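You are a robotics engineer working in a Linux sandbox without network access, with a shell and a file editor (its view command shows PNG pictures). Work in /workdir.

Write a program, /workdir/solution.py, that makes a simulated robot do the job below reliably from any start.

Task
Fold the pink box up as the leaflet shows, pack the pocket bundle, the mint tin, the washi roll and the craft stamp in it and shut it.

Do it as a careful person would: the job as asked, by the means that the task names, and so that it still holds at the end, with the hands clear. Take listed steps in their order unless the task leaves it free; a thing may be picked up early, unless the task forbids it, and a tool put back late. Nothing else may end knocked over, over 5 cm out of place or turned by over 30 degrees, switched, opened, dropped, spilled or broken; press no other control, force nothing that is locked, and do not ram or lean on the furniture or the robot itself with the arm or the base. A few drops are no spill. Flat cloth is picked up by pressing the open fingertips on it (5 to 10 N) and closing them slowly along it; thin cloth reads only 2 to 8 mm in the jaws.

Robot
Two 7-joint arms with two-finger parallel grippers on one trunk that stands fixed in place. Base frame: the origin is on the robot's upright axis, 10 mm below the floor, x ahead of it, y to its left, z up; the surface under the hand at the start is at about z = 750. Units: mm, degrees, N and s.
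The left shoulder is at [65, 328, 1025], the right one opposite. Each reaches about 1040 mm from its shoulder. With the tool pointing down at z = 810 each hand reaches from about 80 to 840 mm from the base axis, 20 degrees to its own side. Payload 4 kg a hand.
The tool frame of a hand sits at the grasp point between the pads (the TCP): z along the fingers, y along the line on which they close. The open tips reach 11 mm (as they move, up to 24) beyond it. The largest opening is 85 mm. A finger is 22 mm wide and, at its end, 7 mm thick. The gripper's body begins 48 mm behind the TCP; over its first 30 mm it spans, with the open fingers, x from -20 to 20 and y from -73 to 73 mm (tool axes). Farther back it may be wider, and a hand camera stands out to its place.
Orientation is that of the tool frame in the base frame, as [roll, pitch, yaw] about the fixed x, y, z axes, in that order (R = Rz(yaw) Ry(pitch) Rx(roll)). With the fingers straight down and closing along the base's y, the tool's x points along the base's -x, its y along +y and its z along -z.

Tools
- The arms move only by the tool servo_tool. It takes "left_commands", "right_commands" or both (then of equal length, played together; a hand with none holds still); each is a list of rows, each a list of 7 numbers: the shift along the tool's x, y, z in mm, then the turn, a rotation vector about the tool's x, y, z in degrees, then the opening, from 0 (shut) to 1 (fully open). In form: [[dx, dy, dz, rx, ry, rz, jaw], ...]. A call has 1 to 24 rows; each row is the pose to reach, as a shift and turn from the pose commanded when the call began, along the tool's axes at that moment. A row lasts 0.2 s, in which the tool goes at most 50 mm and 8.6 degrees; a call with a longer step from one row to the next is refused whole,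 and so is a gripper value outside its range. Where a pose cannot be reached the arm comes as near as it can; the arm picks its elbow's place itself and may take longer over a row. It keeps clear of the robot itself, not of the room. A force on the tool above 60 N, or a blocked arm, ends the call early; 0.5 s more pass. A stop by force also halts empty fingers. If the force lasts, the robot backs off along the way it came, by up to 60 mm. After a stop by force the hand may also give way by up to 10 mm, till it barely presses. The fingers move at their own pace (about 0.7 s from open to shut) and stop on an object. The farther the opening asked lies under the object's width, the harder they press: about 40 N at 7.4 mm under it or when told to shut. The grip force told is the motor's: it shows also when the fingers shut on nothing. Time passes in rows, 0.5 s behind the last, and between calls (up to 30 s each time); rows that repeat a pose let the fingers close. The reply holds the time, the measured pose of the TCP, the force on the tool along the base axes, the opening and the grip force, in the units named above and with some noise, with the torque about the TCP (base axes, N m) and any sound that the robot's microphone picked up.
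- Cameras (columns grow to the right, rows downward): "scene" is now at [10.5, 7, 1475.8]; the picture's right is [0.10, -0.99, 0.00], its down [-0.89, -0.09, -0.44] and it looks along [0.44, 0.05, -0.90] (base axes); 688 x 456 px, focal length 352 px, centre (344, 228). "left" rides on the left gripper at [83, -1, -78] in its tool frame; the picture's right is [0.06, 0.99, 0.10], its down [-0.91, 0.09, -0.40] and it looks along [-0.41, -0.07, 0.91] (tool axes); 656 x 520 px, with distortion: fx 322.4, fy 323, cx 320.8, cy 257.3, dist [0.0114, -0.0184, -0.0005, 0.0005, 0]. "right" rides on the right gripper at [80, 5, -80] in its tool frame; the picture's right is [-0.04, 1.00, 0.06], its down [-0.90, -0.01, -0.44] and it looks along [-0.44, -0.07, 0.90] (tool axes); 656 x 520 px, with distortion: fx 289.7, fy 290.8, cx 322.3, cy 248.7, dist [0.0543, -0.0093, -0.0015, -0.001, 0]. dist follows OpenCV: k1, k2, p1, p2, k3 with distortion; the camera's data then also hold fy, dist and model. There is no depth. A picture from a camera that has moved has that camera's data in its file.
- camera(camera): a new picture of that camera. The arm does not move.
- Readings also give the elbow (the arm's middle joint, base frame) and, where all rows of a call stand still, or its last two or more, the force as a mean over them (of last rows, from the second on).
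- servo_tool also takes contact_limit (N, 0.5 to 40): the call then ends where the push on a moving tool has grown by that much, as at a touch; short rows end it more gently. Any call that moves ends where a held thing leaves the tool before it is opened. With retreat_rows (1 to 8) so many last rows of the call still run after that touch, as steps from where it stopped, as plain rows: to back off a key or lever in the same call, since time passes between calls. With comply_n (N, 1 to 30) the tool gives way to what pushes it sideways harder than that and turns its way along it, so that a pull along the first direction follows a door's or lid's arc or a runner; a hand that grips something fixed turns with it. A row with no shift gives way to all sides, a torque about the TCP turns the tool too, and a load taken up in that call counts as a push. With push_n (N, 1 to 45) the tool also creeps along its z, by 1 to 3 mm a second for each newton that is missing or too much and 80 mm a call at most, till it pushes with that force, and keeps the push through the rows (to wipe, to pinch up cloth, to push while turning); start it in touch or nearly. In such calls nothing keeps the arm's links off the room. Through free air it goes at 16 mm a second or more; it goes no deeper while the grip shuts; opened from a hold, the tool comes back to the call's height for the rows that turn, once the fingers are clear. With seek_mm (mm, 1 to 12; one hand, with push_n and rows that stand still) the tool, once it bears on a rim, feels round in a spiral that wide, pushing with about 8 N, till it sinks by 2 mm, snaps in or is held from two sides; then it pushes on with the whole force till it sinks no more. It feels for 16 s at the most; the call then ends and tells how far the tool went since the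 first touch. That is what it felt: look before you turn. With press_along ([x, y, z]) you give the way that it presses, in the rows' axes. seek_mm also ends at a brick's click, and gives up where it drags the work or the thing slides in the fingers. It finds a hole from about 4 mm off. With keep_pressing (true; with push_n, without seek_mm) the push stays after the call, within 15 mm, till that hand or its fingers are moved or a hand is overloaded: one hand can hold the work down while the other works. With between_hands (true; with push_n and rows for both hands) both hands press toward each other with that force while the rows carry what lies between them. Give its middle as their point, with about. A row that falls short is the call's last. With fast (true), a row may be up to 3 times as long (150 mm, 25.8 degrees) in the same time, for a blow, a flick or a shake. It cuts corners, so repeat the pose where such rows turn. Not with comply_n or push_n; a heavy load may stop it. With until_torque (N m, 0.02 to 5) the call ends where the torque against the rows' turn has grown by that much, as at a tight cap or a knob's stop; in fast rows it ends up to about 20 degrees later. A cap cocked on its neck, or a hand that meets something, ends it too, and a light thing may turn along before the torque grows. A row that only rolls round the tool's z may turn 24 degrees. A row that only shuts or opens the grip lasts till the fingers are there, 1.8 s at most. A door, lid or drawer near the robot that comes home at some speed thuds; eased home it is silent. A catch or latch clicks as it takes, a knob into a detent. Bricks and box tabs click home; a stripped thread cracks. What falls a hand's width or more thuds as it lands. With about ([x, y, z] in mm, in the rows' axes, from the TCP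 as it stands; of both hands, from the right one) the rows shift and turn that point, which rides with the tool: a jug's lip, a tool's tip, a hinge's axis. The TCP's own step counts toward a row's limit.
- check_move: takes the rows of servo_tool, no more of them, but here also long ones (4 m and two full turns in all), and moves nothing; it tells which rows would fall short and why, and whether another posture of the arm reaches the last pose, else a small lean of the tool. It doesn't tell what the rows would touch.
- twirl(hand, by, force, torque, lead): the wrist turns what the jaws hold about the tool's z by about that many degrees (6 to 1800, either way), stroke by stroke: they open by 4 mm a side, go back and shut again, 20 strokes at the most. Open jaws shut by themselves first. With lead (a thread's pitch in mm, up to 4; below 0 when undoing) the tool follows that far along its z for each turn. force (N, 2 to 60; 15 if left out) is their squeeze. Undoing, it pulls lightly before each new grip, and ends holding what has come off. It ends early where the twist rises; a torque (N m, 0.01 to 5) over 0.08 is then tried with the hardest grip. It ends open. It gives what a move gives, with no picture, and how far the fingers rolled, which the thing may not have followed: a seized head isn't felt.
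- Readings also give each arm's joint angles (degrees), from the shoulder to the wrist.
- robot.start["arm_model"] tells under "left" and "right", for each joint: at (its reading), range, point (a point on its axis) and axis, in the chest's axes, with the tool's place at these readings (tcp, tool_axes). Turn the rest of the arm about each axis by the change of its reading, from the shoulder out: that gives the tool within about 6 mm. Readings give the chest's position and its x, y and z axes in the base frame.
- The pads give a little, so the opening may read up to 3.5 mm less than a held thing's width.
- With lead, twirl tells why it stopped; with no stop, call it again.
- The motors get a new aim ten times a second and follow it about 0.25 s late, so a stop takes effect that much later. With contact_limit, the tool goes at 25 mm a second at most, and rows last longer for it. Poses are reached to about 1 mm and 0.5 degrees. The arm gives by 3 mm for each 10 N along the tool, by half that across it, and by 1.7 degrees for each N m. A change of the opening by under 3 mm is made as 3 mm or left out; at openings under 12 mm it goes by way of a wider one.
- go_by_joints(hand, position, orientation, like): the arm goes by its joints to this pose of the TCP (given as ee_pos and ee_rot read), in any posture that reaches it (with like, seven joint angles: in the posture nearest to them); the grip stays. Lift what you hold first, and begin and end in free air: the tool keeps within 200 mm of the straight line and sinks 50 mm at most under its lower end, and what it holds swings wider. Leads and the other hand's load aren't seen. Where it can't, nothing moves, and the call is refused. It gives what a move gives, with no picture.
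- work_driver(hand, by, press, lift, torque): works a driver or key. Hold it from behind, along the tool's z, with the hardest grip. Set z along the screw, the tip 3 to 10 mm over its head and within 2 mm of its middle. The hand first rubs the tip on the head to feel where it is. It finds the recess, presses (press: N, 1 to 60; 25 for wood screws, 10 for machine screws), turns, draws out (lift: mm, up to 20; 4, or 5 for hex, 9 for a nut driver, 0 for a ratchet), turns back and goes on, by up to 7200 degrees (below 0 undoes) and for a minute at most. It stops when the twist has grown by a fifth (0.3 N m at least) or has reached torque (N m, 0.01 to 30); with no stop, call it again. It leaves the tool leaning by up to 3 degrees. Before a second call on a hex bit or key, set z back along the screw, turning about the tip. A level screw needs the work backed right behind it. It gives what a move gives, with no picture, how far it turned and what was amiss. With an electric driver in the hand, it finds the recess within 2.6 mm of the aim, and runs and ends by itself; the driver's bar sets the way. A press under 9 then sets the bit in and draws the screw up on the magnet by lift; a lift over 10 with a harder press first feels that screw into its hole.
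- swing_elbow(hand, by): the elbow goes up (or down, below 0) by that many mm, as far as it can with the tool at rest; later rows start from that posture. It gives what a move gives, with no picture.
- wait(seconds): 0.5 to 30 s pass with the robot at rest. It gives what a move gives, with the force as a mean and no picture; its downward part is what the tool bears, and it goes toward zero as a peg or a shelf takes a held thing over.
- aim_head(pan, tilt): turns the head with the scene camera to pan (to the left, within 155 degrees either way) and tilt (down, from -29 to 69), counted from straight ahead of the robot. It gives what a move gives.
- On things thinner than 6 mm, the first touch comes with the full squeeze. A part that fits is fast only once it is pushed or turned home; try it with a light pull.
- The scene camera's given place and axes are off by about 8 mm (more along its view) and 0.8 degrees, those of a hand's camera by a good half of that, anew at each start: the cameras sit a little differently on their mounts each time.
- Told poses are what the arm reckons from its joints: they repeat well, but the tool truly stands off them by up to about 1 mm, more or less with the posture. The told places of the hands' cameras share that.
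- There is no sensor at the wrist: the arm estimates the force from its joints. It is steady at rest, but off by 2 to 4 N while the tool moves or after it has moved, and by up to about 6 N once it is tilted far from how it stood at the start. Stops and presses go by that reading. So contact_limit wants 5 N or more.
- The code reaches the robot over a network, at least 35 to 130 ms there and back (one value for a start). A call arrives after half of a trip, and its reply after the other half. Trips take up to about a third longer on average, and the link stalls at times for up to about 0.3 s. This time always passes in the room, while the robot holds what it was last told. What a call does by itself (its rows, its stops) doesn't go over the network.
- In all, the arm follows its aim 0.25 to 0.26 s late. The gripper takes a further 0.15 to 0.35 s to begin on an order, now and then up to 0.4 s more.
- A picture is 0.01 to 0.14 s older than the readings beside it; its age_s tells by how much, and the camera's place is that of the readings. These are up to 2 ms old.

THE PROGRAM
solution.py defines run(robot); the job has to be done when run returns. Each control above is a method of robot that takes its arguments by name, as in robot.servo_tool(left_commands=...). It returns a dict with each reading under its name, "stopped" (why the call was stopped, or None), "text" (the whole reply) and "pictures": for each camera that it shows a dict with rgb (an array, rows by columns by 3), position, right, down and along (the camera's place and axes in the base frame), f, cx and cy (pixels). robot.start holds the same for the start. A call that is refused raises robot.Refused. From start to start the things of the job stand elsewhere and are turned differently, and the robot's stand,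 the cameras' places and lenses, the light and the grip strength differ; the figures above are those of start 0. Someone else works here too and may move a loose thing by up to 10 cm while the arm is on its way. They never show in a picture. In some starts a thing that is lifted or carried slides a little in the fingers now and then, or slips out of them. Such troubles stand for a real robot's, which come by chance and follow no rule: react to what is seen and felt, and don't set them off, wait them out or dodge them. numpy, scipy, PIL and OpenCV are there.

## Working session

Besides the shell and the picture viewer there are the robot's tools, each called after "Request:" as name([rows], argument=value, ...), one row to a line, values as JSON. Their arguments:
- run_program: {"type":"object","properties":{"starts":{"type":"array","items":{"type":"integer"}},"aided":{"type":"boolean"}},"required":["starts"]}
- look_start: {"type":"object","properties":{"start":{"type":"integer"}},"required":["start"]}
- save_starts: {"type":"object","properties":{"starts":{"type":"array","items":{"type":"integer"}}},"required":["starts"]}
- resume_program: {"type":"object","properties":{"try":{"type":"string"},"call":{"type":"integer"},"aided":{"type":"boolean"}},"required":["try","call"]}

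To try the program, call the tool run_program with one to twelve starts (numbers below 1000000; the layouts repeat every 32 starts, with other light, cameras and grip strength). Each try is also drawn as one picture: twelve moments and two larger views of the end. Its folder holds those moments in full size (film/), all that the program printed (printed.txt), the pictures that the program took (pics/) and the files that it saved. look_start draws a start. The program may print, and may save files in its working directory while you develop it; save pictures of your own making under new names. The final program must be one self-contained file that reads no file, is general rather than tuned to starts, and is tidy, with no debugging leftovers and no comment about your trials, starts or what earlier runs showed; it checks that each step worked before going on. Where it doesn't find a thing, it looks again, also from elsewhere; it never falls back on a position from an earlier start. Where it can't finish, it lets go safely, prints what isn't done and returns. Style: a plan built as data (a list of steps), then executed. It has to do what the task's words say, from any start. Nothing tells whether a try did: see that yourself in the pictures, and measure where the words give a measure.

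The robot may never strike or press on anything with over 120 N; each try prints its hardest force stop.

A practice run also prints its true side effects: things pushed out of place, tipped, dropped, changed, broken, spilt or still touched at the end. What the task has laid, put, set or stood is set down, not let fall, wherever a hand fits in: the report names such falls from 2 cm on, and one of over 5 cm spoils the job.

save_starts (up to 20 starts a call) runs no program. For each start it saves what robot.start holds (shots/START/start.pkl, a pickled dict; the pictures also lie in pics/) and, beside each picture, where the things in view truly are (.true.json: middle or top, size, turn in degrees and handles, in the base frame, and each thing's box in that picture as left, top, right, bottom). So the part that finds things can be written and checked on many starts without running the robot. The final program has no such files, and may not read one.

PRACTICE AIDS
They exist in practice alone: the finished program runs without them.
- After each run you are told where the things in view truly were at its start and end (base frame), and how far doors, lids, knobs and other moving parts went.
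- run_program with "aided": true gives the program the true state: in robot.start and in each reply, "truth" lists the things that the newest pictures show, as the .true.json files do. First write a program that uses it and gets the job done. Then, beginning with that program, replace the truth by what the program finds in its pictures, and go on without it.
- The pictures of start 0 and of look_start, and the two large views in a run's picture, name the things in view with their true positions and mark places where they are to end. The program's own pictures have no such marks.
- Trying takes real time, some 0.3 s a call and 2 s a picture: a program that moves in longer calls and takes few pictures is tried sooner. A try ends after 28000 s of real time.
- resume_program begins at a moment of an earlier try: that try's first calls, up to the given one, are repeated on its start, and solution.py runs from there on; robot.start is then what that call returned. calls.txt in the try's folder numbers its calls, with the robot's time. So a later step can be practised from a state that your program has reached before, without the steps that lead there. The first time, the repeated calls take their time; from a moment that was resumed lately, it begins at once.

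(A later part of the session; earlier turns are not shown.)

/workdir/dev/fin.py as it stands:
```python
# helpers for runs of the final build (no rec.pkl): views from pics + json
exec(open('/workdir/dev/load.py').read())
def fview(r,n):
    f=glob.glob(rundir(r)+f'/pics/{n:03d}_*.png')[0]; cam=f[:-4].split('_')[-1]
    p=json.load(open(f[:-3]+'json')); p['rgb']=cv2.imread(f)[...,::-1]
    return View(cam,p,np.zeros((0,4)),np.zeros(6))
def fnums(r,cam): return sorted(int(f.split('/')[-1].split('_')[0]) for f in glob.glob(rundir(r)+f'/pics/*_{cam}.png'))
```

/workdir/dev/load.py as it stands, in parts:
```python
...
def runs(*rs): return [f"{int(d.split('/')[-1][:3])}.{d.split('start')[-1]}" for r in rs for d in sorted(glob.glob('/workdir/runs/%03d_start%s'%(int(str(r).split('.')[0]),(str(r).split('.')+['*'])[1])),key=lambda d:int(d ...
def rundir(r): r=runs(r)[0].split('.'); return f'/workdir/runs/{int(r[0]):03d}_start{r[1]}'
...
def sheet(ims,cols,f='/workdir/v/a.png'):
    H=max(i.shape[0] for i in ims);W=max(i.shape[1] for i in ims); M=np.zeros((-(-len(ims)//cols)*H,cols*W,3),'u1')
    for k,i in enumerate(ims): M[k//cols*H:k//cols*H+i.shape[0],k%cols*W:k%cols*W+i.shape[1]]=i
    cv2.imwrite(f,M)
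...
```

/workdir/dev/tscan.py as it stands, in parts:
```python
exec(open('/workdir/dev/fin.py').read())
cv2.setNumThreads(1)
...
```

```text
truly, parts that move: pink box left side turns from 90 (shut) to 0 (open) degrees: -0 at the start, -0 to 142.9 on the way, 89.7 at the end; pink box front wall turns from 90 (shut) to 0 (open) degrees: -0 at the start, -0.1 to 92 on the way, 89.4 at the end; pink box left front ear turns from 90 (shut) to 0 (open) degrees: -0 at the start, -18.8 to 155.9 on the way, 89.6 at the end; pink box wall top turns from 90 (shut) to 0 (open) degrees: -0 at the start, -0.2 to 94 on the way, 90.5 at the end; pink box back wall turns from 90 (shut) to 0 (open) degrees: -0 at the start, -0.1 to 90.5 on the way, 87.4 at the end; pink box left back ear turns from 90 (shut) to 0 (open) degrees: 0 at the start, -18.8 to 159.6 on the way, 89.4 at the end; pink box inner wall turns from 90 (shut) to 0 (open) degrees: 0 at the start, 0 to 123.3 on the way, 88.6 at the end; pink box right side turns from 90 (shut) to 0 (open) degrees: -0 at the start, -0 to 143.2 on the way, 89.7 at the end
done: clear the view
done: find the flat box
done: lay it square
done: check the cameras
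done: fold the near side up
done: make room behind
done: fold the far side up
done: fold the far back ear in
done: fold the near back ear in
done: fold the far front ear in
done: fold the near front ear in
done: raise the front wall
done: roll it over till its tabs catch
done: draw the lid into reach
done: fold the near wing up
done: make room behind the lid
done: fold the far wing up
done: fold the flap up
done: raise the back wall
done: look for the things
done: pack the pocket bundle
done: pack the mint tin
done: pack the washi roll
done: pack the craft stamp
done: shut the lid

start 2947: the program ran to its end; ended at 843 s after 426 calls; force stops 0; side effects: none; picture: runs/088_start2947/film.png
truly, at the start (base frame, mm): pink box middle [444.0, -170.0, 737.0], turned 177.0 degrees; pocket bundle middle [429.0, 64.0, 745.0], turned -117.0 degrees; pink box inside top [444.0, -172.0, 739.0], turned 177.0 degrees; mint tin middle [495.0, 166.0, 745.0], turned 39.0 degrees; washi roll middle [515.0, 58.0, 745.0], turned 25.0 degrees; craft stamp middle [398.0, 171.0, 746.0], turned 159.0 degrees; pink box left side middle [550.0, -176.0, 737.0], turned to -0.0 degrees (shut 90.0, open 0.0); pink box left back ear middle [545.0, -276.0, 737.0], turned to 0.0 degrees (shut 90.0, open 0.0); pink box back wall middle [439.0, -272.0, 737.0], turned to -0.0 degrees (shut 90.0, open 0.0); pink box inner wall middle [451.0, -14.0, 737.0], turned to 0.0 degrees (shut 90.0, open 0.0); pink box left front ear middle [554.0, -73.0, 737.0], turned to -0.0 degrees (shut 90.0, open 0.0); pink box front wall middle [449.0, -69.0, 737.0], turned to -0.0 degrees (shut 90.0, open 0.0); pink box left lid wing middle [530.0, -375.0, 737.0], turned to 0.0 degrees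 (shut 90.0, open 0.0); pink box right side middle [338.0, -165.0, 737.0], turned to -0.0 degrees (shut 90.0, open 0.0); pink box lid middle [434.0, -368.0, 737.0], turned to 0.0 degrees (shut 90.0, open 0.0); pink box wall top middle [450.0, -41.0, 737.0], turned to -0.0 degrees (shut 90.0, open 0.0)
truly, at the end (base frame, mm): pink box middle [452.0, -100.0, 737.0], turned -180.0 degrees; pink box inside top [452.0, -102.0, 739.0], turned -180.0 degrees; pink box wall top middle [451.0, -27.0, 786.0], turned to 90.7 degrees (shut 90.0, open 0.0); pink box front wall middle [451.0, -24.0, 762.0], turned to 89.4 degrees (shut 90.0, open 0.0); pink box inner wall middle [451.0, -31.0, 762.0], turned to 88.5 degrees (shut 90.0, open 0.0); pink box lid flap middle [451.0, -35.0, 765.0], turned to 86.6 degrees (shut 90.0, open 0.0); pink box back wall middle [452.0, -178.0, 762.0], turned to 87.5 degrees (shut 90.0, open 0.0); pink box lid middle [452.0, -107.0, 786.0], turned to 93.1 degrees (shut 90.0, open 0.0); pink box right lid wing middle [375.0, -105.0, 767.0], turned to 90.1 degrees (shut 90.0, open 0.0); pink box right side middle [370.0, -101.0, 762.0], turned to 89.7 degrees (shut 90.0, open 0.0); pink box left lid wing middle [527.0, -104.0, 767.0], turned to 96.4 degrees (shut 90.0, open 0.0); pink box left side middle [533.0, -100.0, 762.0], turned to 89.7 degrees (shut 90.0, open 0.0); leaflet middle [846.0, -131.0, 868.0], turned -86.0 degrees
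truly, parts that move: pink box left side turns from 90 (shut) to 0 (open) degrees: -0 at the start, -0 to 144 on the way, 89.7 at the end; pink box left back ear turns from 90 (shut) to 0 (open) degrees: 0 at the start, -22 to 158.2 on the way, 89.4 at the end; pink box back wall turns from 90 (shut) to 0 (open) degrees: -0 at the start, -0.1 to 90.5 on the way, 87.5 at the end; pink box inner wall turns from 90 (shut) to 0 (open) degrees: 0 at the start, 0 to 121.8 on the way, 88.5 at the end; pink box left front ear turns from 90 (shut) to 0 (open) degrees: -0 at the start, -22 to 157.6 on the way, 89.6 at the end; pink box front wall turns from 90 (shut) to 0 (open) degrees: -0 at the start, -0.1 to 92.8 on the way, 89.4 at the end; pink box left lid wing turns from 90 (shut) to 0 (open) degrees: 0 at the start, 0 to 167.2 on the way, 96.4 at the end; pink box right side turns from 90 (shut) to 0 (open) degrees: -0 at the start, -0 to 145 on the way, 89.7 at the end
done: clear the view
done: find the flat box
done: lay it square
done: check the cameras
done: fold the near side up
done: make room behind
done: fold the far side up
done: fold the far back ear in
done: fold the near back ear in
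done: fold the far front ear in
done: fold the near front ear in
done: raise the front wall
done: roll it over till its tabs catch
done: draw the lid into reach
done: fold the near wing up
done: make room behind the lid
done: fold the far wing up
done: fold the flap up
done: raise the back wall
done: look for the things
done: pack the pocket bundle
done: pack the mint tin
done: pack the washi roll
done: pack the craft stamp
done: shut the lid

start 3268: the program ran to its end; ended at 853 s after 434 calls; force stops 0; side effects: none; picture: runs/088_start3268/film.png
truly, at the start (base frame, mm): pink box middle [409.0, -300.0, 744.0], turned -175.0 degrees; pocket bundle middle [401.0, 188.0, 752.0], turned 155.0 degrees; pink box inside top [409.0, -302.0, 746.0], turned -175.0 degrees; mint tin middle [502.0, 111.0, 752.0], turned -41.0 degrees; washi roll middle [522.0, 12.0, 752.0], turned -4.0 degrees; craft stamp middle [355.0, 14.0, 753.0], turned 156.0 degrees; pink box left side middle [515.0, -292.0, 744.0], turned to -0.0 degrees (shut 90.0, open 0.0); pink box left front ear middle [506.0, -190.0, 744.0], turned to -0.0 degrees (shut 90.0, open 0.0); pink box front wall middle [401.0, -199.0, 744.0], turned to -0.0 degrees (shut 90.0, open 0.0); pink box wall top middle [399.0, -171.0, 744.0], turned to -0.0 degrees (shut 90.0, open 0.0); pink box inner wall middle [396.0, -144.0, 744.0], turned to 0.0 degrees (shut 90.0, open 0.0); pink box left back ear middle [522.0, -392.0, 744.0], turned to 0.0 degrees (shut 90.0, open 0.0); pink box back wall middle [417.0, -401.0, 744.0], turned to -0.0 degrees (shut 90.0, open 0.0); pink box right side middle [303.0, -309.0, 744.0], turned to -0.0 degrees (shut 90.0, open 0.0); pink box right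 front ear middle [295.0, -206.0, 744.0], turned to -0.0 degrees (shut 90.0, open 0.0); leaflet middle [752.0, -154.0, 875.0], turned -92.0 degrees
truly, at the end (base frame, mm): pink box inside top [412.0, -156.0, 746.0], turned -176.0 degrees; pink box wall top middle [407.0, -81.0, 793.0], turned to 90.8 degrees (shut 90.0, open 0.0); pink box front wall middle [407.0, -78.0, 769.0], turned to 89.4 degrees (shut 90.0, open 0.0); pink box lid flap middle [408.0, -89.0, 774.0], turned to 87.3 degrees (shut 90.0, open 0.0); pink box inner wall middle [408.0, -85.0, 769.0], turned to 88.4 degrees (shut 90.0, open 0.0); pink box back wall middle [417.0, -232.0, 769.0], turned to 87.4 degrees (shut 90.0, open 0.0); pink box left back ear middle [470.0, -225.0, 769.0], turned to 89.5 degrees (shut 90.0, open 0.0); pink box lid middle [412.0, -162.0, 793.0], turned to 92.4 degrees (shut 90.0, open 0.0); pink box right lid wing middle [337.0, -163.0, 775.0], turned to 96.3 degrees (shut 90.0, open 0.0); pink box right side middle [330.0, -160.0, 769.0], turned to 89.6 degrees (shut 90.0, open 0.0); pink box left lid wing middle [489.0, -154.0, 775.0], turned to 90.0 degrees (shut 90.0, open 0.0); pink box left side middle [493.0, -150.0, 769.0], turned to 89.7 degrees (shut 90.0, open 0.0); leaflet middle [752.0, -154.0, 875.0], turned -92.0 degrees
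truly, parts that move: pink box left side turns from 90 (shut) to 0 (open) degrees: -0 at the start, -0 to 144.3 on the way, 89.7 at the end; pink box left front ear turns from 90 (shut) to 0 (open) degrees: -0 at the start, -22.9 to 155.8 on the way, 89.6 at the end; pink box front wall turns from 90 (shut) to 0 (open) degrees: -0 at the start, -0.1 to 91.7 on the way, 89.4 at the end; pink box wall top turns from 90 (shut) to 0 (open) degrees: -0 at the start, -0.4 to 94 on the way, 90.8 at the end; pink box inner wall turns from 90 (shut) to 0 (open) degrees: 0 at the start, 0 to 122.6 on the way, 88.4 at the end; pink box left back ear turns from 90 (shut) to 0 (open) degrees: 0 at the start, -22.8 to 157.9 on the way, 89.5 at the end; pink box back wall turns from 90 (shut) to 0 (open) degrees: -0 at the start, -0.1 to 90.5 on the way, 87.4 at the end; pink box right side turns from 90 (shut) to 0 (open) degrees: -0 at the start, -0 to 142.3 on the way, 89.6 at the end
done: clear the view
done: find the flat box
done: lay it square
done: check the cameras
done: fold the near side up
done: make room behind
done: fold the far side up
done: fold the far back ear in
done: fold the near back ear in
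done: fold the far front ear in
done: fold the near front ear in
done: raise the front wall
done: roll it over till its tabs catch
done: draw the lid into reach
done: fold the near wing up
done: make room behind the lid
done: fold the far wing up
done: fold the flap up
done: raise the back wall
done: look for the things
done: pack the pocket bundle
done: pack the mint tin
done: pack the washi roll
done: pack the craft stamp
done: shut the lid

start 3589: the program ran to its end; ended at 832 s after 424 calls; force stops 0; side effects: none; picture: runs/088_start3589/film.png
truly, at the start (base frame, mm): pink box middle [615.0, -256.0, 733.0], turned -145.0 degrees; pocket bundle middle [473.0, 251.0, 741.0], turned -123.0 degrees; pink box inside top [616.0, -257.0, 735.0], turned -145.0 degrees; mint tin middle [600.0, 157.0, 741.0], turned 5.0 degrees; washi roll middle [621.0, 269.0, 741.0], turned 7.0 degrees; craft stamp middle [513.0, 135.0, 742.0], turned 91.0 degrees; pink box front wall middle [556.0, -173.0, 733.0], turned to -0.0 degrees (shut 90.0, open 0.0); pink box wall top middle [540.0, -151.0, 733.0], turned to -0.0 degrees (shut 90.0, open 0.0); pink box right front ear middle [469.0, -234.0, 733.0], turned to -0.0 degrees (shut 90.0, open 0.0); pink box inner wall middle [524.0, -128.0, 733.0], turned to 0.0 degrees (shut 90.0, open 0.0); pink box right side middle [528.0, -317.0, 733.0], turned to -0.0 degrees (shut 90.0, open 0.0); pink box left front ear middle [642.0, -111.0, 733.0], turned to -0.0 degrees (shut 90.0, open 0.0); pink box left side middle [701.0, -194.0, 733.0], turned to -0.0 degrees (shut 90.0, open 0.0); pink box back wall middle [673.0, -338.0, 733.0], turned to -0.0 degrees (shut 90.0, open 0.0); pink box right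 back ear middle [587.0, -399.0, 733.0], turned to 0.0 degrees (shut 90.0, open 0.0); pink box left back ear middle [760.0, -276.0, 733.0], turned to 0.0 degrees (shut 90.0, open 0.0)
truly, at the end (base frame, mm): pink box middle [531.0, -24.0, 733.0], turned -174.0 degrees; pink box inside top [532.0, -25.0, 735.0], turned -174.0 degrees; pink box wall top middle [524.0, 49.0, 782.0], turned to 90.9 degrees (shut 90.0, open 0.0); pink box front wall middle [524.0, 53.0, 758.0], turned to 89.4 degrees (shut 90.0, open 0.0); pink box lid flap middle [525.0, 41.0, 763.0], turned to 87.2 degrees (shut 90.0, open 0.0); pink box inner wall middle [525.0, 46.0, 758.0], turned to 88.2 degrees (shut 90.0, open 0.0); pink box back wall middle [539.0, -101.0, 758.0], turned to 87.4 degrees (shut 90.0, open 0.0); pink box left back ear middle [592.0, -92.0, 758.0], turned to 89.4 degrees (shut 90.0, open 0.0); pink box lid middle [532.0, -31.0, 783.0], turned to 92.4 degrees (shut 90.0, open 0.0); pink box right lid wing middle [455.0, -35.0, 764.0], turned to 90.2 degrees (shut 90.0, open 0.0); pink box right side middle [450.0, -32.0, 758.0], turned to 89.7 degrees (shut 90.0, open 0.0); pink box left lid wing middle [606.0, -20.0, 764.0], turned to 96.0 degrees (shut 90.0, open 0.0); pink box left side middle [613.0, -16.0, 758.0], turned to 89.6 degrees (shut 90.0, open 0.0); leaflet middle [904.0, -118.0, 864.0], turned -81.0 degrees
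truly, parts that move: pink box front wall turns from 90 (shut) to 0 (open) degrees: -0 at the start, -0.1 to 91.7 on the way, 89.4 at the end; pink box wall top turns from 90 (shut) to 0 (open) degrees: -0 at the start, -0.1 to 93.9 on the way, 90.9 at the end; pink box right front ear turns from 90 (shut) to 0 (open) degrees: -0 at the start, -23.3 to 159.2 on the way, 89.6 at the end; pink box inner wall turns from 90 (shut) to 0 (open) degrees: 0 at the start, 0 to 122.8 on the way, 88.2 at the end; pink box right side turns from 90 (shut) to 0 (open) degrees: -0 at the start, -0 to 144.5 on the way, 89.7 at the end; pink box left front ear turns from 90 (shut) to 0 (open) degrees: -0 at the start, -17.5 to 158 on the way, 89.6 at the end; pink box left side turns from 90 (shut) to 0 (open) degrees: -0 at the start, -0 to 142.4 on the way, 89.6 at the end; pink box back wall turns from 90 (shut) to 0 (open) degrees: -0 at the start, -0.1 to 90.6 on the way, 87.4 at the end
done: clear the view
done: find the flat box
done: lay it square
done: check the cameras
done: fold the near side up
done: make room behind
done: fold the far side up
done: fold the far back ear in
done: fold the near back ear in
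done: fold the far front ear in
done: fold the near front ear in
done: raise the front wall
done: roll it over till its tabs catch
done: draw the lid into reach
done: fold the near wing up
done: make room behind the lid
done: fold the far wing up
done: fold the flap up
done: raise the back wall
done: look for the things
done: pack the pocket bundle
done: pack the mint tin
done: pack the washi roll
done: pack the craft stamp
done: shut the lid

start 3910: the program ran to its end; ended at 853 s after 424 calls; force stops 0; side effects: none; picture: runs/088_start3910/film.png
truly, at the start (base frame, mm): pink box middle [439.0, -292.0, 738.0], turned -158.0 degrees; pocket bundle middle [461.0, 177.0, 746.0], turned -142.0 degrees; pink box inside top [439.0, -294.0, 740.0], turned -158.0 degrees; mint tin middle [571.0, 196.0, 747.0], turned 1.0 degrees; washi roll middle [552.0, 74.0, 746.0], turned -32.0 degrees; craft stamp middle [395.0, 41.0, 747.0], turned -97.0 degrees; pink box back wall middle [476.0, -386.0, 738.0], turned to -0.0 degrees (shut 90.0, open 0.0); pink box left side middle [537.0, -253.0, 738.0], turned to -0.0 degrees (shut 90.0, open 0.0); pink box front wall middle [401.0, -198.0, 738.0], turned to -0.0 degrees (shut 90.0, open 0.0); pink box right side middle [340.0, -332.0, 738.0], turned to -0.0 degrees (shut 90.0, open 0.0); pink box left back ear middle [574.0, -347.0, 738.0], turned to 0.0 degrees (shut 90.0, open 0.0); pink box wall top middle [391.0, -172.0, 738.0], turned to -0.0 degrees (shut 90.0, open 0.0); pink box right back ear middle [378.0, -425.0, 738.0], turned to 0.0 degrees (shut 90.0, open 0.0); pink box left front ear middle [499.0, -158.0, 738.0], turned to -0.0 degrees (shut 90.0, open 0.0); pink box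 right front ear middle [302.0, -236.0, 738.0], turned to -0.0 degrees (shut 90.0, open 0.0); pink box inner wall middle [381.0, -147.0, 738.0], turned to 0.0 degrees (shut 90.0, open 0.0)
truly, at the end (base frame, mm): pink box middle [438.0, -121.0, 738.0], turned 174.0 degrees; pink box inside top [438.0, -122.0, 740.0], turned 174.0 degrees; pink box wall top middle [446.0, -48.0, 787.0], turned to 91.1 degrees (shut 90.0, open 0.0); pink box front wall middle [447.0, -44.0, 763.0], turned to 89.4 degrees (shut 90.0, open 0.0); pink box lid flap middle [446.0, -56.0, 768.0], turned to 87.3 degrees (shut 90.0, open 0.0); pink box inner wall middle [446.0, -51.0, 763.0], turned to 88.1 degrees (shut 90.0, open 0.0); pink box back wall middle [430.0, -198.0, 763.0], turned to 87.4 degrees (shut 90.0, open 0.0); pink box left back ear middle [484.0, -200.0, 763.0], turned to 89.5 degrees (shut 90.0, open 0.0); pink box lid middle [438.0, -128.0, 788.0], turned to 92.3 degrees (shut 90.0, open 0.0); pink box right lid wing middle [364.0, -116.0, 769.0], turned to 96.9 degrees (shut 90.0, open 0.0); pink box right side middle [357.0, -112.0, 763.0], turned to 89.7 degrees (shut 90.0, open 0.0); pink box left lid wing middle [514.0, -133.0, 769.0], turned to 90.1 degrees (shut 90.0, open 0.0); pink box left side middle [520.0, -130.0, 763.0], turned to 89.7 degrees (shut 90.0, open 0.0); leaflet middle [791.0, -256.0, 870.0], turned -99.0 degrees
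truly, parts that move: pink box back wall turns from 90 (shut) to 0 (open) degrees: -0 at the start, -0.1 to 90.5 on the way, 87.4 at the end; pink box left side turns from 90 (shut) to 0 (open) degrees: -0 at the start, -0 to 143.5 on the way, 89.7 at the end; pink box front wall turns from 90 (shut) to 0 (open) degrees: -0 at the start, -0.1 to 93.2 on the way, 89.4 at the end; pink box right side turns from 90 (shut) to 0 (open) degrees: -0 at the start, -0 to 144.4 on the way, 89.7 at the end; pink box left back ear turns from 90 (shut) to 0 (open) degrees: 0 at the start, -20.7 to 160.5 on the way, 89.5 at the end; pink box wall top turns from 90 (shut) to 0 (open) degrees: -0 at the start, -0.1 to 94.2 on the way, 91.1 at the end; pink box right back ear turns from 90 (shut) to 0 (open) degrees: 0 at the start, -23 to 157.6 on the way, 89.4 at the end; pink box left front ear turns from 90 (shut) to 0 (open) degrees: -0 at the start, -20.7 to 158 on the way, 89.6 at the end
done: clear the view
done: find the flat box
done: lay it square
done: check the cameras
done: fold the near side up
done: make room behind
done: fold the far side up
done: fold the far back ear in
done: fold the near back ear in
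done: fold the far front ear in
done: fold the near front ear in
done: raise the front wall
done: roll it over till its tabs catch
done: draw the lid into reach
done: fold the near wing up
done: make room behind the lid
done: fold the far wing up
done: fold the flap up
done: raise the back wall
done: look for the things
done: pack the pocket bundle
done: pack the mint tin
done: pack the washi roll
done: pack the craft stamp
done: shut the lid

start 4231: the program ran to its end; ended at 878 s after 433 calls; force stops 0; side effects: none; picture: runs/088_start4231/film.png
truly, at the start (base frame, mm): pink box middle [679.0, -244.0, 735.0], turned 152.0 degrees; pocket bundle middle [659.0, 268.0, 743.0], turned -162.0 degrees; pink box inside top [678.0, -245.0, 736.0], turned 152.0 degrees; mint tin middle [761.0, 241.0, 743.0], turned 39.0 degrees; washi roll middle [645.0, 106.0, 743.0], turned -40.0 degrees; craft stamp middle [759.0, 142.0, 743.0], turned 66.0 degrees; pink box right back ear middle [538.0, -282.0, 735.0], turned to 0.0 degrees (shut 90.0, open 0.0); pink box right side middle [586.0, -193.0, 735.0], turned to -0.0 degrees (shut 90.0, open 0.0); pink box right lid wing middle [499.0, -374.0, 735.0], turned to 0.0 degrees (shut 90.0, open 0.0); pink box right front ear middle [635.0, -103.0, 735.0], turned to -0.0 degrees (shut 90.0, open 0.0); pink box back wall middle [631.0, -333.0, 735.0], turned to -0.0 degrees (shut 90.0, open 0.0); pink box lid middle [585.0, -417.0, 735.0], turned to 0.0 degrees (shut 90.0, open 0.0)
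truly, at the end (base frame, mm): pink box inside top [622.0, -48.0, 736.0], turned 172.0 degrees; pink box wall top middle [633.0, 27.0, 784.0], turned to 91.6 degrees (shut 90.0, open 0.0); pink box front wall middle [633.0, 30.0, 759.0], turned to 89.4 degrees (shut 90.0, open 0.0); pink box back wall middle [611.0, -123.0, 759.0], turned to 87.5 degrees (shut 90.0, open 0.0); pink box inner wall middle [632.0, 23.0, 759.0], turned to 87.6 degrees (shut 90.0, open 0.0); pink box lid flap middle [631.0, 18.0, 760.0], turned to 85.9 degrees (shut 90.0, open 0.0); pink box left back ear middle [665.0, -127.0, 759.0], turned to 89.4 degrees (shut 90.0, open 0.0); pink box lid middle [621.0, -53.0, 782.0], turned to 93.8 degrees (shut 90.0, open 0.0); pink box right lid wing middle [545.0, -39.0, 763.0], turned to 90.5 degrees (shut 90.0, open 0.0); pink box right side middle [541.0, -34.0, 759.0], turned to 89.7 degrees (shut 90.0, open 0.0); pink box left lid wing middle [695.0, -61.0, 764.0], turned to 96.6 degrees (shut 90.0, open 0.0); pink box left side middle [703.0, -58.0, 759.0], turned to 89.7 degrees (shut 90.0, open 0.0); leaflet middle [977.0, -160.0, 866.0], turned -113.0 degrees
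truly, parts that move: pink box right back ear turns from 90 (shut) to 0 (open) degrees: 0 at the start, -19.7 to 158 on the way, 89.5 at the end; pink box right side turns from 90 (shut) to 0 (open) degrees: -0 at the start, -0 to 143.2 on the way, 89.7 at the end; pink box right lid wing turns from 90 (shut) to 0 (open) degrees: 0 at the start, 0 to 162.9 on the way, 90.5 at the end; pink box right front ear turns from 90 (shut) to 0 (open) degrees: -0 at the start, -19.8 to 160 on the way, 89.6 at the end; pink box back wall turns from 90 (shut) to 0 (open) degrees: -0 at the start, -1.1 to 90.6 on the way, 87.5 at the end; pink box lid turns from 90 (shut) to 0 (open) degrees: 0 at the start, 0 to 93.9 on the way, 93.8 at the end; pink box lid flap turns from 90 (shut) to 0 (open) degrees: 0 at the start, 0 to 131.3 on the way, 85.9 at the end; pink box left lid wing turns from 90 (shut) to 0 (open) degrees: 0 at the start, 0 to 168 on the way, 96.6 at the end
done: clear the view
done: find the flat box
done: lay it square
done: check the cameras
done: fold the near side up
done: make room behind
done: fold the far side up
done: fold the far back ear in
done: fold the near back ear in
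done: fold the far front ear in
done: fold the near front ear in
done: raise the front wall
done: roll it over till its tabs catch
done: draw the lid into reach
done: fold the near wing up
done: make room behind the lid
done: fold the far wing up
done: fold the flap up
done: raise the back wall
done: look for the things
done: pack the pocket bundle
done: pack the mint tin
done: pack the washi roll
done: pack the craft stamp
done: shut the lid

start 4552: the program ran to its end; ended at 812 s after 426 calls; force stops 0; side effects: none; picture: runs/088_start4552/film.png
truly, at the start (base frame, mm): pink box middle [447.0, -147.0, 734.0], turned 173.0 degrees; pocket bundle middle [380.0, 325.0, 742.0], turned -9.0 degrees; pink box inside top [447.0, -149.0, 736.0], turned 173.0 degrees; mint tin middle [473.0, 203.0, 744.0], turned 18.0 degrees; washi roll middle [471.0, 306.0, 741.0], turned 22.0 degrees; craft stamp middle [357.0, 208.0, 743.0], turned 112.0 degrees; pink box front wall middle [459.0, -47.0, 734.0], turned to -0.0 degrees (shut 90.0, open 0.0); pink box wall top middle [462.0, -19.0, 734.0], turned to -0.0 degrees (shut 90.0, open 0.0); pink box inner wall middle [465.0, 8.0, 734.0], turned to 0.0 degrees (shut 90.0, open 0.0); pink box right front ear middle [354.0, -33.0, 734.0], turned to -0.0 degrees (shut 90.0, open 0.0); pink box left front ear middle [564.0, -58.0, 734.0], turned to -0.0 degrees (shut 90.0, open 0.0); pink box right side middle [342.0, -135.0, 734.0], turned to -0.0 degrees (shut 90.0, open 0.0); pink box left side middle [553.0, -159.0, 734.0], turned to -0.0 degrees (shut 90.0, open 0.0); leaflet middle [730.0, -136.0, 866.0], turned -96.0 degrees; pink box back wall middle [436.0, -248.0, 734.0], turned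 to -0.0 degrees (shut 90.0, open 0.0); pink box right back ear middle [330.0, -235.0, 734.0], turned to 0.0 degrees (shut 90.0, open 0.0)
truly, at the end (base frame, mm): pink box middle [392.0, 20.0, 734.0], turned -179.0 degrees; pink box inside top [392.0, 18.0, 736.0], turned -179.0 degrees; pink box wall top middle [390.0, 94.0, 783.0], turned to 90.7 degrees (shut 90.0, open 0.0); pink box front wall middle [390.0, 97.0, 759.0], turned to 89.4 degrees (shut 90.0, open 0.0); pink box lid flap middle [391.0, 85.0, 764.0], turned to 87.2 degrees (shut 90.0, open 0.0); pink box inner wall middle [391.0, 90.0, 759.0], turned to 88.5 degrees (shut 90.0, open 0.0); pink box back wall middle [393.0, -58.0, 759.0], turned to 87.4 degrees (shut 90.0, open 0.0); pink box left back ear middle [447.0, -52.0, 759.0], turned to 89.5 degrees (shut 90.0, open 0.0); pink box lid middle [392.0, 13.0, 784.0], turned to 92.4 degrees (shut 90.0, open 0.0); pink box right lid wing middle [318.0, 15.0, 765.0], turned to 98.4 degrees (shut 90.0, open 0.0); pink box right side middle [310.0, 19.0, 759.0], turned to 89.7 degrees (shut 90.0, open 0.0); pink box left lid wing middle [469.0, 17.0, 765.0], turned to 89.8 degrees (shut 90.0, open 0.0); pink box left side middle [473.0, 21.0, 759.0], turned to 89.7 degrees (shut 90.0, open 0.0); leaflet middle [730.0, -136.0, 866.0], turned -96.0 degrees
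truly, parts that move: pink box front wall turns from 90 (shut) to 0 (open) degrees: -0 at the start, -0.1 to 92.1 on the way, 89.4 at the end; pink box wall top turns from 90 (shut) to 0 (open) degrees: -0 at the start, -0.1 to 94 on the way, 90.7 at the end; pink box inner wall turns from 90 (shut) to 0 (open) degrees: 0 at the start, 0 to 124.4 on the way, 88.5 at the end; pink box right front ear turns from 90 (shut) to 0 (open) degrees: -0 at the start, -21.3 to 159.7 on the way, 89.6 at the end; pink box left front ear turns from 90 (shut) to 0 (open) degrees: -0 at the start, -24.3 to 156.2 on the way, 89.6 at the end; pink box right side turns from 90 (shut) to 0 (open) degrees: -0 at the start, -0 to 143.7 on the way, 89.7 at the end; pink box left side turns from 90 (shut) to 0 (open) degrees: -0 at the start, -0 to 144.9 on the way, 89.7 at the end; pink box back wall turns from 90 (shut) to 0 (open) degrees: -0 at the start, -0.1 to 90.5 on the way, 87.4 at the end
done: clear the view
done: find the flat box
done: lay it square
done: check the cameras
done: fold the near side up
done: make room behind
done: fold the far side up
done: fold the far back ear in
done: fold the near back ear in
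done: fold the far front ear in
done: fold the near front ear in
done: raise the front wall
done: roll it over till its tabs catch
done: draw the lid into reach
done: fold the near wing up
done: make room behind the lid
done: fold the far wing up
done: fold the flap up
done: raise the back wall
done: look for the things
done: pack the pocket bundle
done: pack the mint tin
done: pack the washi roll
done: pack the craft stamp
done: shut the lid

start 4873: the program ran to its end; ended at 830 s after 422 calls; force stops 0; side effects: none; picture: runs/088_start4873/film.png
truly, at the start (base frame, mm): pink box middle [515.0, -243.0, 733.0], turned -172.0 degrees; pocket bundle middle [400.0, 243.0, 740.0], turned -178.0 degrees; pink box inside top [515.0, -245.0, 734.0], turned -172.0 degrees; mint tin middle [450.0, 159.0, 742.0], turned 17.0 degrees; washi roll middle [574.0, 125.0, 740.0], turned -7.0 degrees; craft stamp middle [526.0, 225.0, 741.0], turned 61.0 degrees; pink box front wall middle [502.0, -142.0, 733.0], turned to -0.0 degrees (shut 90.0, open 0.0); pink box wall top middle [498.0, -115.0, 733.0], turned to -0.0 degrees (shut 90.0, open 0.0); pink box inner wall middle [494.0, -88.0, 733.0], turned to 0.0 degrees (shut 90.0, open 0.0); pink box left front ear middle [607.0, -127.0, 733.0], turned to -0.0 degrees (shut 90.0, open 0.0); pink box left side middle [620.0, -229.0, 733.0], turned to -0.0 degrees (shut 90.0, open 0.0); pink box right front ear middle [396.0, -155.0, 733.0], turned to -0.0 degrees (shut 90.0, open 0.0); pink box right side middle [410.0, -257.0, 733.0], turned to -0.0 degrees (shut 90.0, open 0.0); pink box back wall middle [528.0, -343.0, 733.0], turned to -0.0 degrees (shut 90.0, open 0.0); pink box left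 back ear middle [633.0, -329.0, 733.0], turned to 0.0 degrees (shut 90.0, open 0.0); pink box right back ear middle [423.0, -357.0, 733.0], turned to 0.0 degrees (shut 90.0, open 0.0)
truly, at the end (base frame, mm): pink box middle [454.0, -42.0, 733.0], turned -176.0 degrees; pink box inside top [454.0, -43.0, 734.0], turned -176.0 degrees; pink box wall top middle [449.0, 32.0, 782.0], turned to 90.8 degrees (shut 90.0, open 0.0); pink box front wall middle [449.0, 35.0, 757.0], turned to 89.4 degrees (shut 90.0, open 0.0); pink box lid flap middle [450.0, 23.0, 762.0], turned to 87.2 degrees (shut 90.0, open 0.0); pink box inner wall middle [449.0, 28.0, 758.0], turned to 88.4 degrees (shut 90.0, open 0.0); pink box back wall middle [459.0, -119.0, 757.0], turned to 87.4 degrees (shut 90.0, open 0.0); pink box left back ear middle [513.0, -111.0, 757.0], turned to 89.4 degrees (shut 90.0, open 0.0); pink box lid middle [455.0, -49.0, 782.0], turned to 92.4 degrees (shut 90.0, open 0.0); pink box right lid wing middle [378.0, -51.0, 763.0], turned to 90.5 degrees (shut 90.0, open 0.0); pink box right side middle [373.0, -47.0, 757.0], turned to 89.7 degrees (shut 90.0, open 0.0); pink box left lid wing middle [529.0, -41.0, 763.0], turned to 96.4 degrees (shut 90.0, open 0.0); pink box left side middle [535.0, -36.0, 757.0], turned to 89.7 degrees (shut 90.0, open 0.0); leaflet middle [828.0, -66.0, 864.0], turned -105.0 degrees
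truly, parts that move: pink box front wall turns from 90 (shut) to 0 (open) degrees: -0 at the start, -0.1 to 92.3 on the way, 89.4 at the end; pink box wall top turns from 90 (shut) to 0 (open) degrees: -0 at the start, -0 to 94 on the way, 90.8 at the end; pink box inner wall turns from 90 (shut) to 0 (open) degrees: 0 at the start, 0 to 122.2 on the way, 88.4 at the end; pink box left front ear turns from 90 (shut) to 0 (open) degrees: -0 at the start, -22 to 155.7 on the way, 89.6 at the end; pink box left side turns from 90 (shut) to 0 (open) degrees: -0 at the start, -0 to 144 on the way, 89.7 at the end; pink box right front ear turns from 90 (shut) to 0 (open) degrees: -0 at the start, -21.7 to 159.4 on the way, 89.6 at the end; pink box right side turns from 90 (shut) to 0 (open) degrees: -0 at the start, -0 to 143.9 on the way, 89.7 at the end; pink box back wall turns from 90 (shut) to 0 (open) degrees: -0 at the start, -0.1 to 90.5 on the way, 87.4 at the end
done: clear the view
done: find the flat box
done: lay it square
done: check the cameras
done: fold the near side up
done: make room behind
done: fold the far side up
done: fold the far back ear in
done: fold the near back ear in
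done: fold the far front ear in
done: fold the near front ear in
done: raise the front wall
done: roll it over till its tabs catch
done: draw the lid into reach
done: fold the near wing up
done: make room behind the lid
done: fold the far wing up
done: fold the flap up
done: raise the back wall
done: look for the things
done: pack the pocket bundle
done: pack the mint tin
done: pack the washi roll
done: pack the craft stamp
done: shut the lid

start 5194: the program ran to its end; ended at 890 s after 438 calls; force stops 0; side effects: none; picture: runs/088_start5194/film.png
truly, at the start (base frame, mm): pink box middle [427.0, -374.0, 739.0], turned 145.0 degrees; pocket bundle middle [474.0, 161.0, 747.0], turned 111.0 degrees; pink box inside top [426.0, -376.0, 740.0], turned 145.0 degrees; mint tin middle [378.0, 113.0, 747.0], turned -22.0 degrees; washi roll middle [382.0, 7.0, 747.0], turned 20.0 degrees; craft stamp middle [474.0, 54.0, 747.0], turned -89.0 degrees; pink box front wall middle [485.0, -292.0, 739.0], turned to -0.0 degrees (shut 90.0, open 0.0); pink box left side middle [514.0, -436.0, 739.0], turned to -0.0 degrees (shut 90.0, open 0.0); pink box left front ear middle [572.0, -352.0, 739.0], turned to -0.0 degrees (shut 90.0, open 0.0); pink box wall top middle [501.0, -269.0, 739.0], turned to -0.0 degrees (shut 90.0, open 0.0); pink box inner wall middle [517.0, -246.0, 739.0], turned to -0.0 degrees (shut 90.0, open 0.0); pink box back wall middle [368.0, -457.0, 739.0], turned to -0.0 degrees (shut 90.0, open 0.0); pink box left back ear middle [455.0, -518.0, 739.0], turned to 0.0 degrees (shut 90.0, open 0.0); pink box right side middle [340.0, -313.0, 739.0], turned to 0.0 degrees (shut 90.0, open 0.0); pink box right front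 ear middle [399.0, -230.0, 739.0], turned to -0.0 degrees (shut 90.0, open 0.0); pink box right back ear middle [282.0, -396.0, 739.0], turned to 0.0 degrees (shut 90.0, open 0.0)
truly, at the end (base frame, mm): pink box middle [437.0, -145.0, 739.0], turned -175.0 degrees; pink box inside top [437.0, -147.0, 740.0], turned -175.0 degrees; pink box wall top middle [431.0, -72.0, 788.0], turned to 91.0 degrees (shut 90.0, open 0.0); pink box front wall middle [430.0, -69.0, 763.0], turned to 89.4 degrees (shut 90.0, open 0.0); pink box lid flap middle [431.0, -80.0, 768.0], turned to 87.3 degrees (shut 90.0, open 0.0); pink box inner wall middle [431.0, -76.0, 763.0], turned to 88.2 degrees (shut 90.0, open 0.0); pink box back wall middle [443.0, -223.0, 763.0], turned to 87.4 degrees (shut 90.0, open 0.0); pink box left back ear middle [497.0, -214.0, 763.0], turned to 89.5 degrees (shut 90.0, open 0.0); pink box lid middle [437.0, -152.0, 788.0], turned to 92.3 degrees (shut 90.0, open 0.0); pink box right lid wing middle [363.0, -155.0, 769.0], turned to 97.7 degrees (shut 90.0, open 0.0); pink box right side middle [355.0, -152.0, 763.0], turned to 89.7 degrees (shut 90.0, open 0.0); pink box left lid wing middle [514.0, -143.0, 769.0], turned to 89.7 degrees (shut 90.0, open 0.0); pink box left side middle [518.0, -139.0, 763.0], turned to 89.7 degrees (shut 90.0, open 0.0); leaflet middle [755.0, -181.0, 870.0], turned -81.0 degrees
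truly, parts that move: pink box front wall turns from 90 (shut) to 0 (open) degrees: -0 at the start, -0.1 to 93.3 on the way, 89.4 at the end; pink box left side turns from 90 (shut) to 0 (open) degrees: -0 at the start, -0 to 143.6 on the way, 89.7 at the end; pink box left front ear turns from 90 (shut) to 0 (open) degrees: -0 at the start, -20.9 to 156 on the way, 89.6 at the end; pink box wall top turns from 90 (shut) to 0 (open) degrees: -0 at the start, -0 to 94.2 on the way, 91 at the end; pink box inner wall turns from 90 (shut) to 0 (open) degrees: -0 at the start, -0 to 123.4 on the way, 88.2 at the end; pink box back wall turns from 90 (shut) to 0 (open) degrees: -0 at the start, -0.1 to 90.5 on the way, 87.4 at the end; pink box left back ear turns from 90 (shut) to 0 (open) degrees: 0 at the start, -20.9 to 159.8 on the way, 89.5 at the end; pink box right side turns from 90 (shut) to 0 (open) degrees: 0 at the start, 0 to 144 on the way, 89.7 at the end
done: clear the view
done: find the flat box
done: lay it square
done: check the cameras
done: fold the near side up
done: make room behind
done: fold the far side up
done: fold the far back ear in
done: fold the near back ear in
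done: fold the far front ear in
done: fold the near front ear in
done: raise the front wall
done: roll it over till its tabs catch
done: draw the lid into reach
done: fold the near wing up
done: make room behind the lid
done: fold the far wing up
done: fold the flap up
done: raise the back wall
done: look for the things
done: pack the pocket bundle
done: pack the mint tin
done: pack the washi roll
done: pack the craft stamp
done: shut the lid

start 5515: the program ran to its end; ended at 917 s after 461 calls; force stops 0; side effects: none; picture: runs/088_start5515/film.png
truly, at the start (base frame, mm): pink box middle [431.0, -239.0, 747.0], turned -172.0 degrees; pocket bundle middle [390.0, 59.0, 754.0], turned -91.0 degrees; pink box inside top [432.0, -241.0, 748.0], turned -172.0 degrees; mint tin middle [441.0, 190.0, 756.0], turned 0.0 degrees; washi roll middle [372.0, 185.0, 755.0], turned -43.0 degrees; craft stamp middle [466.0, 72.0, 755.0], turned 30.0 degrees; pink box left side middle [536.0, -224.0, 747.0], turned to -0.0 degrees (shut 90.0, open 0.0); pink box left front ear middle [521.0, -123.0, 747.0], turned to -0.0 degrees (shut 90.0, open 0.0); pink box front wall middle [416.0, -139.0, 747.0], turned to -0.0 degrees (shut 90.0, open 0.0); pink box left back ear middle [551.0, -324.0, 747.0], turned to 0.0 degrees (shut 90.0, open 0.0); pink box wall top middle [412.0, -112.0, 747.0], turned to -0.0 degrees (shut 90.0, open 0.0); pink box back wall middle [446.0, -340.0, 747.0], turned to -0.0 degrees (shut 90.0, open 0.0); pink box inner wall middle [408.0, -85.0, 747.0], turned to 0.0 degrees (shut 90.0, open 0.0); pink box right side middle [326.0, -255.0, 747.0], turned to -0.0 degrees (shut 90.0, open 0.0); pink box right front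 ear middle [311.0, -154.0, 747.0], turned to -0.0 degrees (shut 90.0, open 0.0); leaflet middle [797.0, -242.0, 878.0], turned -96.0 degrees
truly, at the end (base frame, mm): pink box middle [448.0, -89.0, 747.0], turned -177.0 degrees; pink box inside top [448.0, -90.0, 748.0], turned -177.0 degrees; pink box wall top middle [444.0, -15.0, 796.0], turned to 90.9 degrees (shut 90.0, open 0.0); pink box front wall middle [444.0, -12.0, 772.0], turned to 89.4 degrees (shut 90.0, open 0.0); pink box lid flap middle [444.0, -24.0, 777.0], turned to 87.3 degrees (shut 90.0, open 0.0); pink box inner wall middle [444.0, -19.0, 772.0], turned to 88.3 degrees (shut 90.0, open 0.0); pink box back wall middle [453.0, -166.0, 772.0], turned to 87.4 degrees (shut 90.0, open 0.0); pink box left back ear middle [507.0, -159.0, 772.0], turned to 89.4 degrees (shut 90.0, open 0.0); pink box lid middle [449.0, -96.0, 796.0], turned to 92.3 degrees (shut 90.0, open 0.0); pink box right lid wing middle [371.0, -97.0, 778.0], turned to 89.2 degrees (shut 90.0, open 0.0); pink box right side middle [367.0, -94.0, 772.0], turned to 89.7 degrees (shut 90.0, open 0.0); pink box left lid wing middle [523.0, -88.0, 778.0], turned to 97.8 degrees (shut 90.0, open 0.0); pink box left side middle [530.0, -84.0, 772.0], turned to 89.7 degrees (shut 90.0, open 0.0); leaflet middle [797.0, -242.0, 878.0], turned -96.0 degrees
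truly, parts that move: pink box left side turns from 90 (shut) to 0 (open) degrees: -0 at the start, -0 to 142.7 on the way, 89.7 at the end; pink box left front ear turns from 90 (shut) to 0 (open) degrees: -0 at the start, -18.5 to 157.1 on the way, 89.6 at the end; pink box front wall turns from 90 (shut) to 0 (open) degrees: -0 at the start, -0.1 to 91.7 on the way, 89.4 at the end; pink box left back ear turns from 90 (shut) to 0 (open) degrees: 0 at the start, -18.5 to 159.8 on the way, 89.4 at the end; pink box wall top turns from 90 (shut) to 0 (open) degrees: -0 at the start, -0 to 94 on the way, 90.9 at the end; pink box back wall turns from 90 (shut) to 0 (open) degrees: -0 at the start, -0.1 to 90.5 on the way, 87.4 at the end; pink box inner wall turns from 90 (shut) to 0 (open) degrees: 0 at the start, 0 to 122.7 on the way, 88.3 at the end; pink box right side turns from 90 (shut) to 0 (open) degrees: -0 at the start, -0 to 143.8 on the way, 89.7 at the end
done: clear the view
done: find the flat box
done: lay it square
done: check the cameras
done: fold the near side up
done: make room behind
done: fold the far side up
done: fold the far back ear in
done: fold the near back ear in
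done: fold the far front ear in
done: fold the near front ear in
done: raise the front wall
done: roll it over till its tabs catch
done: draw the lid into reach
done: fold the near wing up
done: make room behind the lid
done: fold the far wing up
done: fold the flap up
done: raise the back wall
done: look for the things
pack the pocket bundle: a move was stopped (stopped in row 17 (left hand): the held thing left the tool; the commanded pose is now the measured one)
done: pack the pocket bundle
done: pack the mint tin
done: pack the washi roll
done: pack the craft stamp
done: shut the lid
```

```bash
cd /workdir && cat > dev/endsheet.py <<'E'
exec(open('/workdir/dev/fin.py').read())
A=[];B=[]
for r in runs(*sys.argv[1:]):
    v=fview(r,fnums(r,'left')[-3]); im=cv2.resize(v.picture['rgb'][...,::-1].copy(),(459,364)); cv2.putText(im,r,(5,22),0,.7,(0,255,255),2); A.append(im)
    f=sorted(glob.glob(rundir(r)+'/pics/*_scene.png'))[-1]; im=cv2.resize(cv2.imread(f),(482,319)); cv2.putText(im,r,(5,22),0,.7,(0,255,255),2); B.append(im)
sheet(A,4); sheet(B,4,'/workdir/v/b.png')
E
python3 dev/endsheet.py 88
```

```text
(no output)
```

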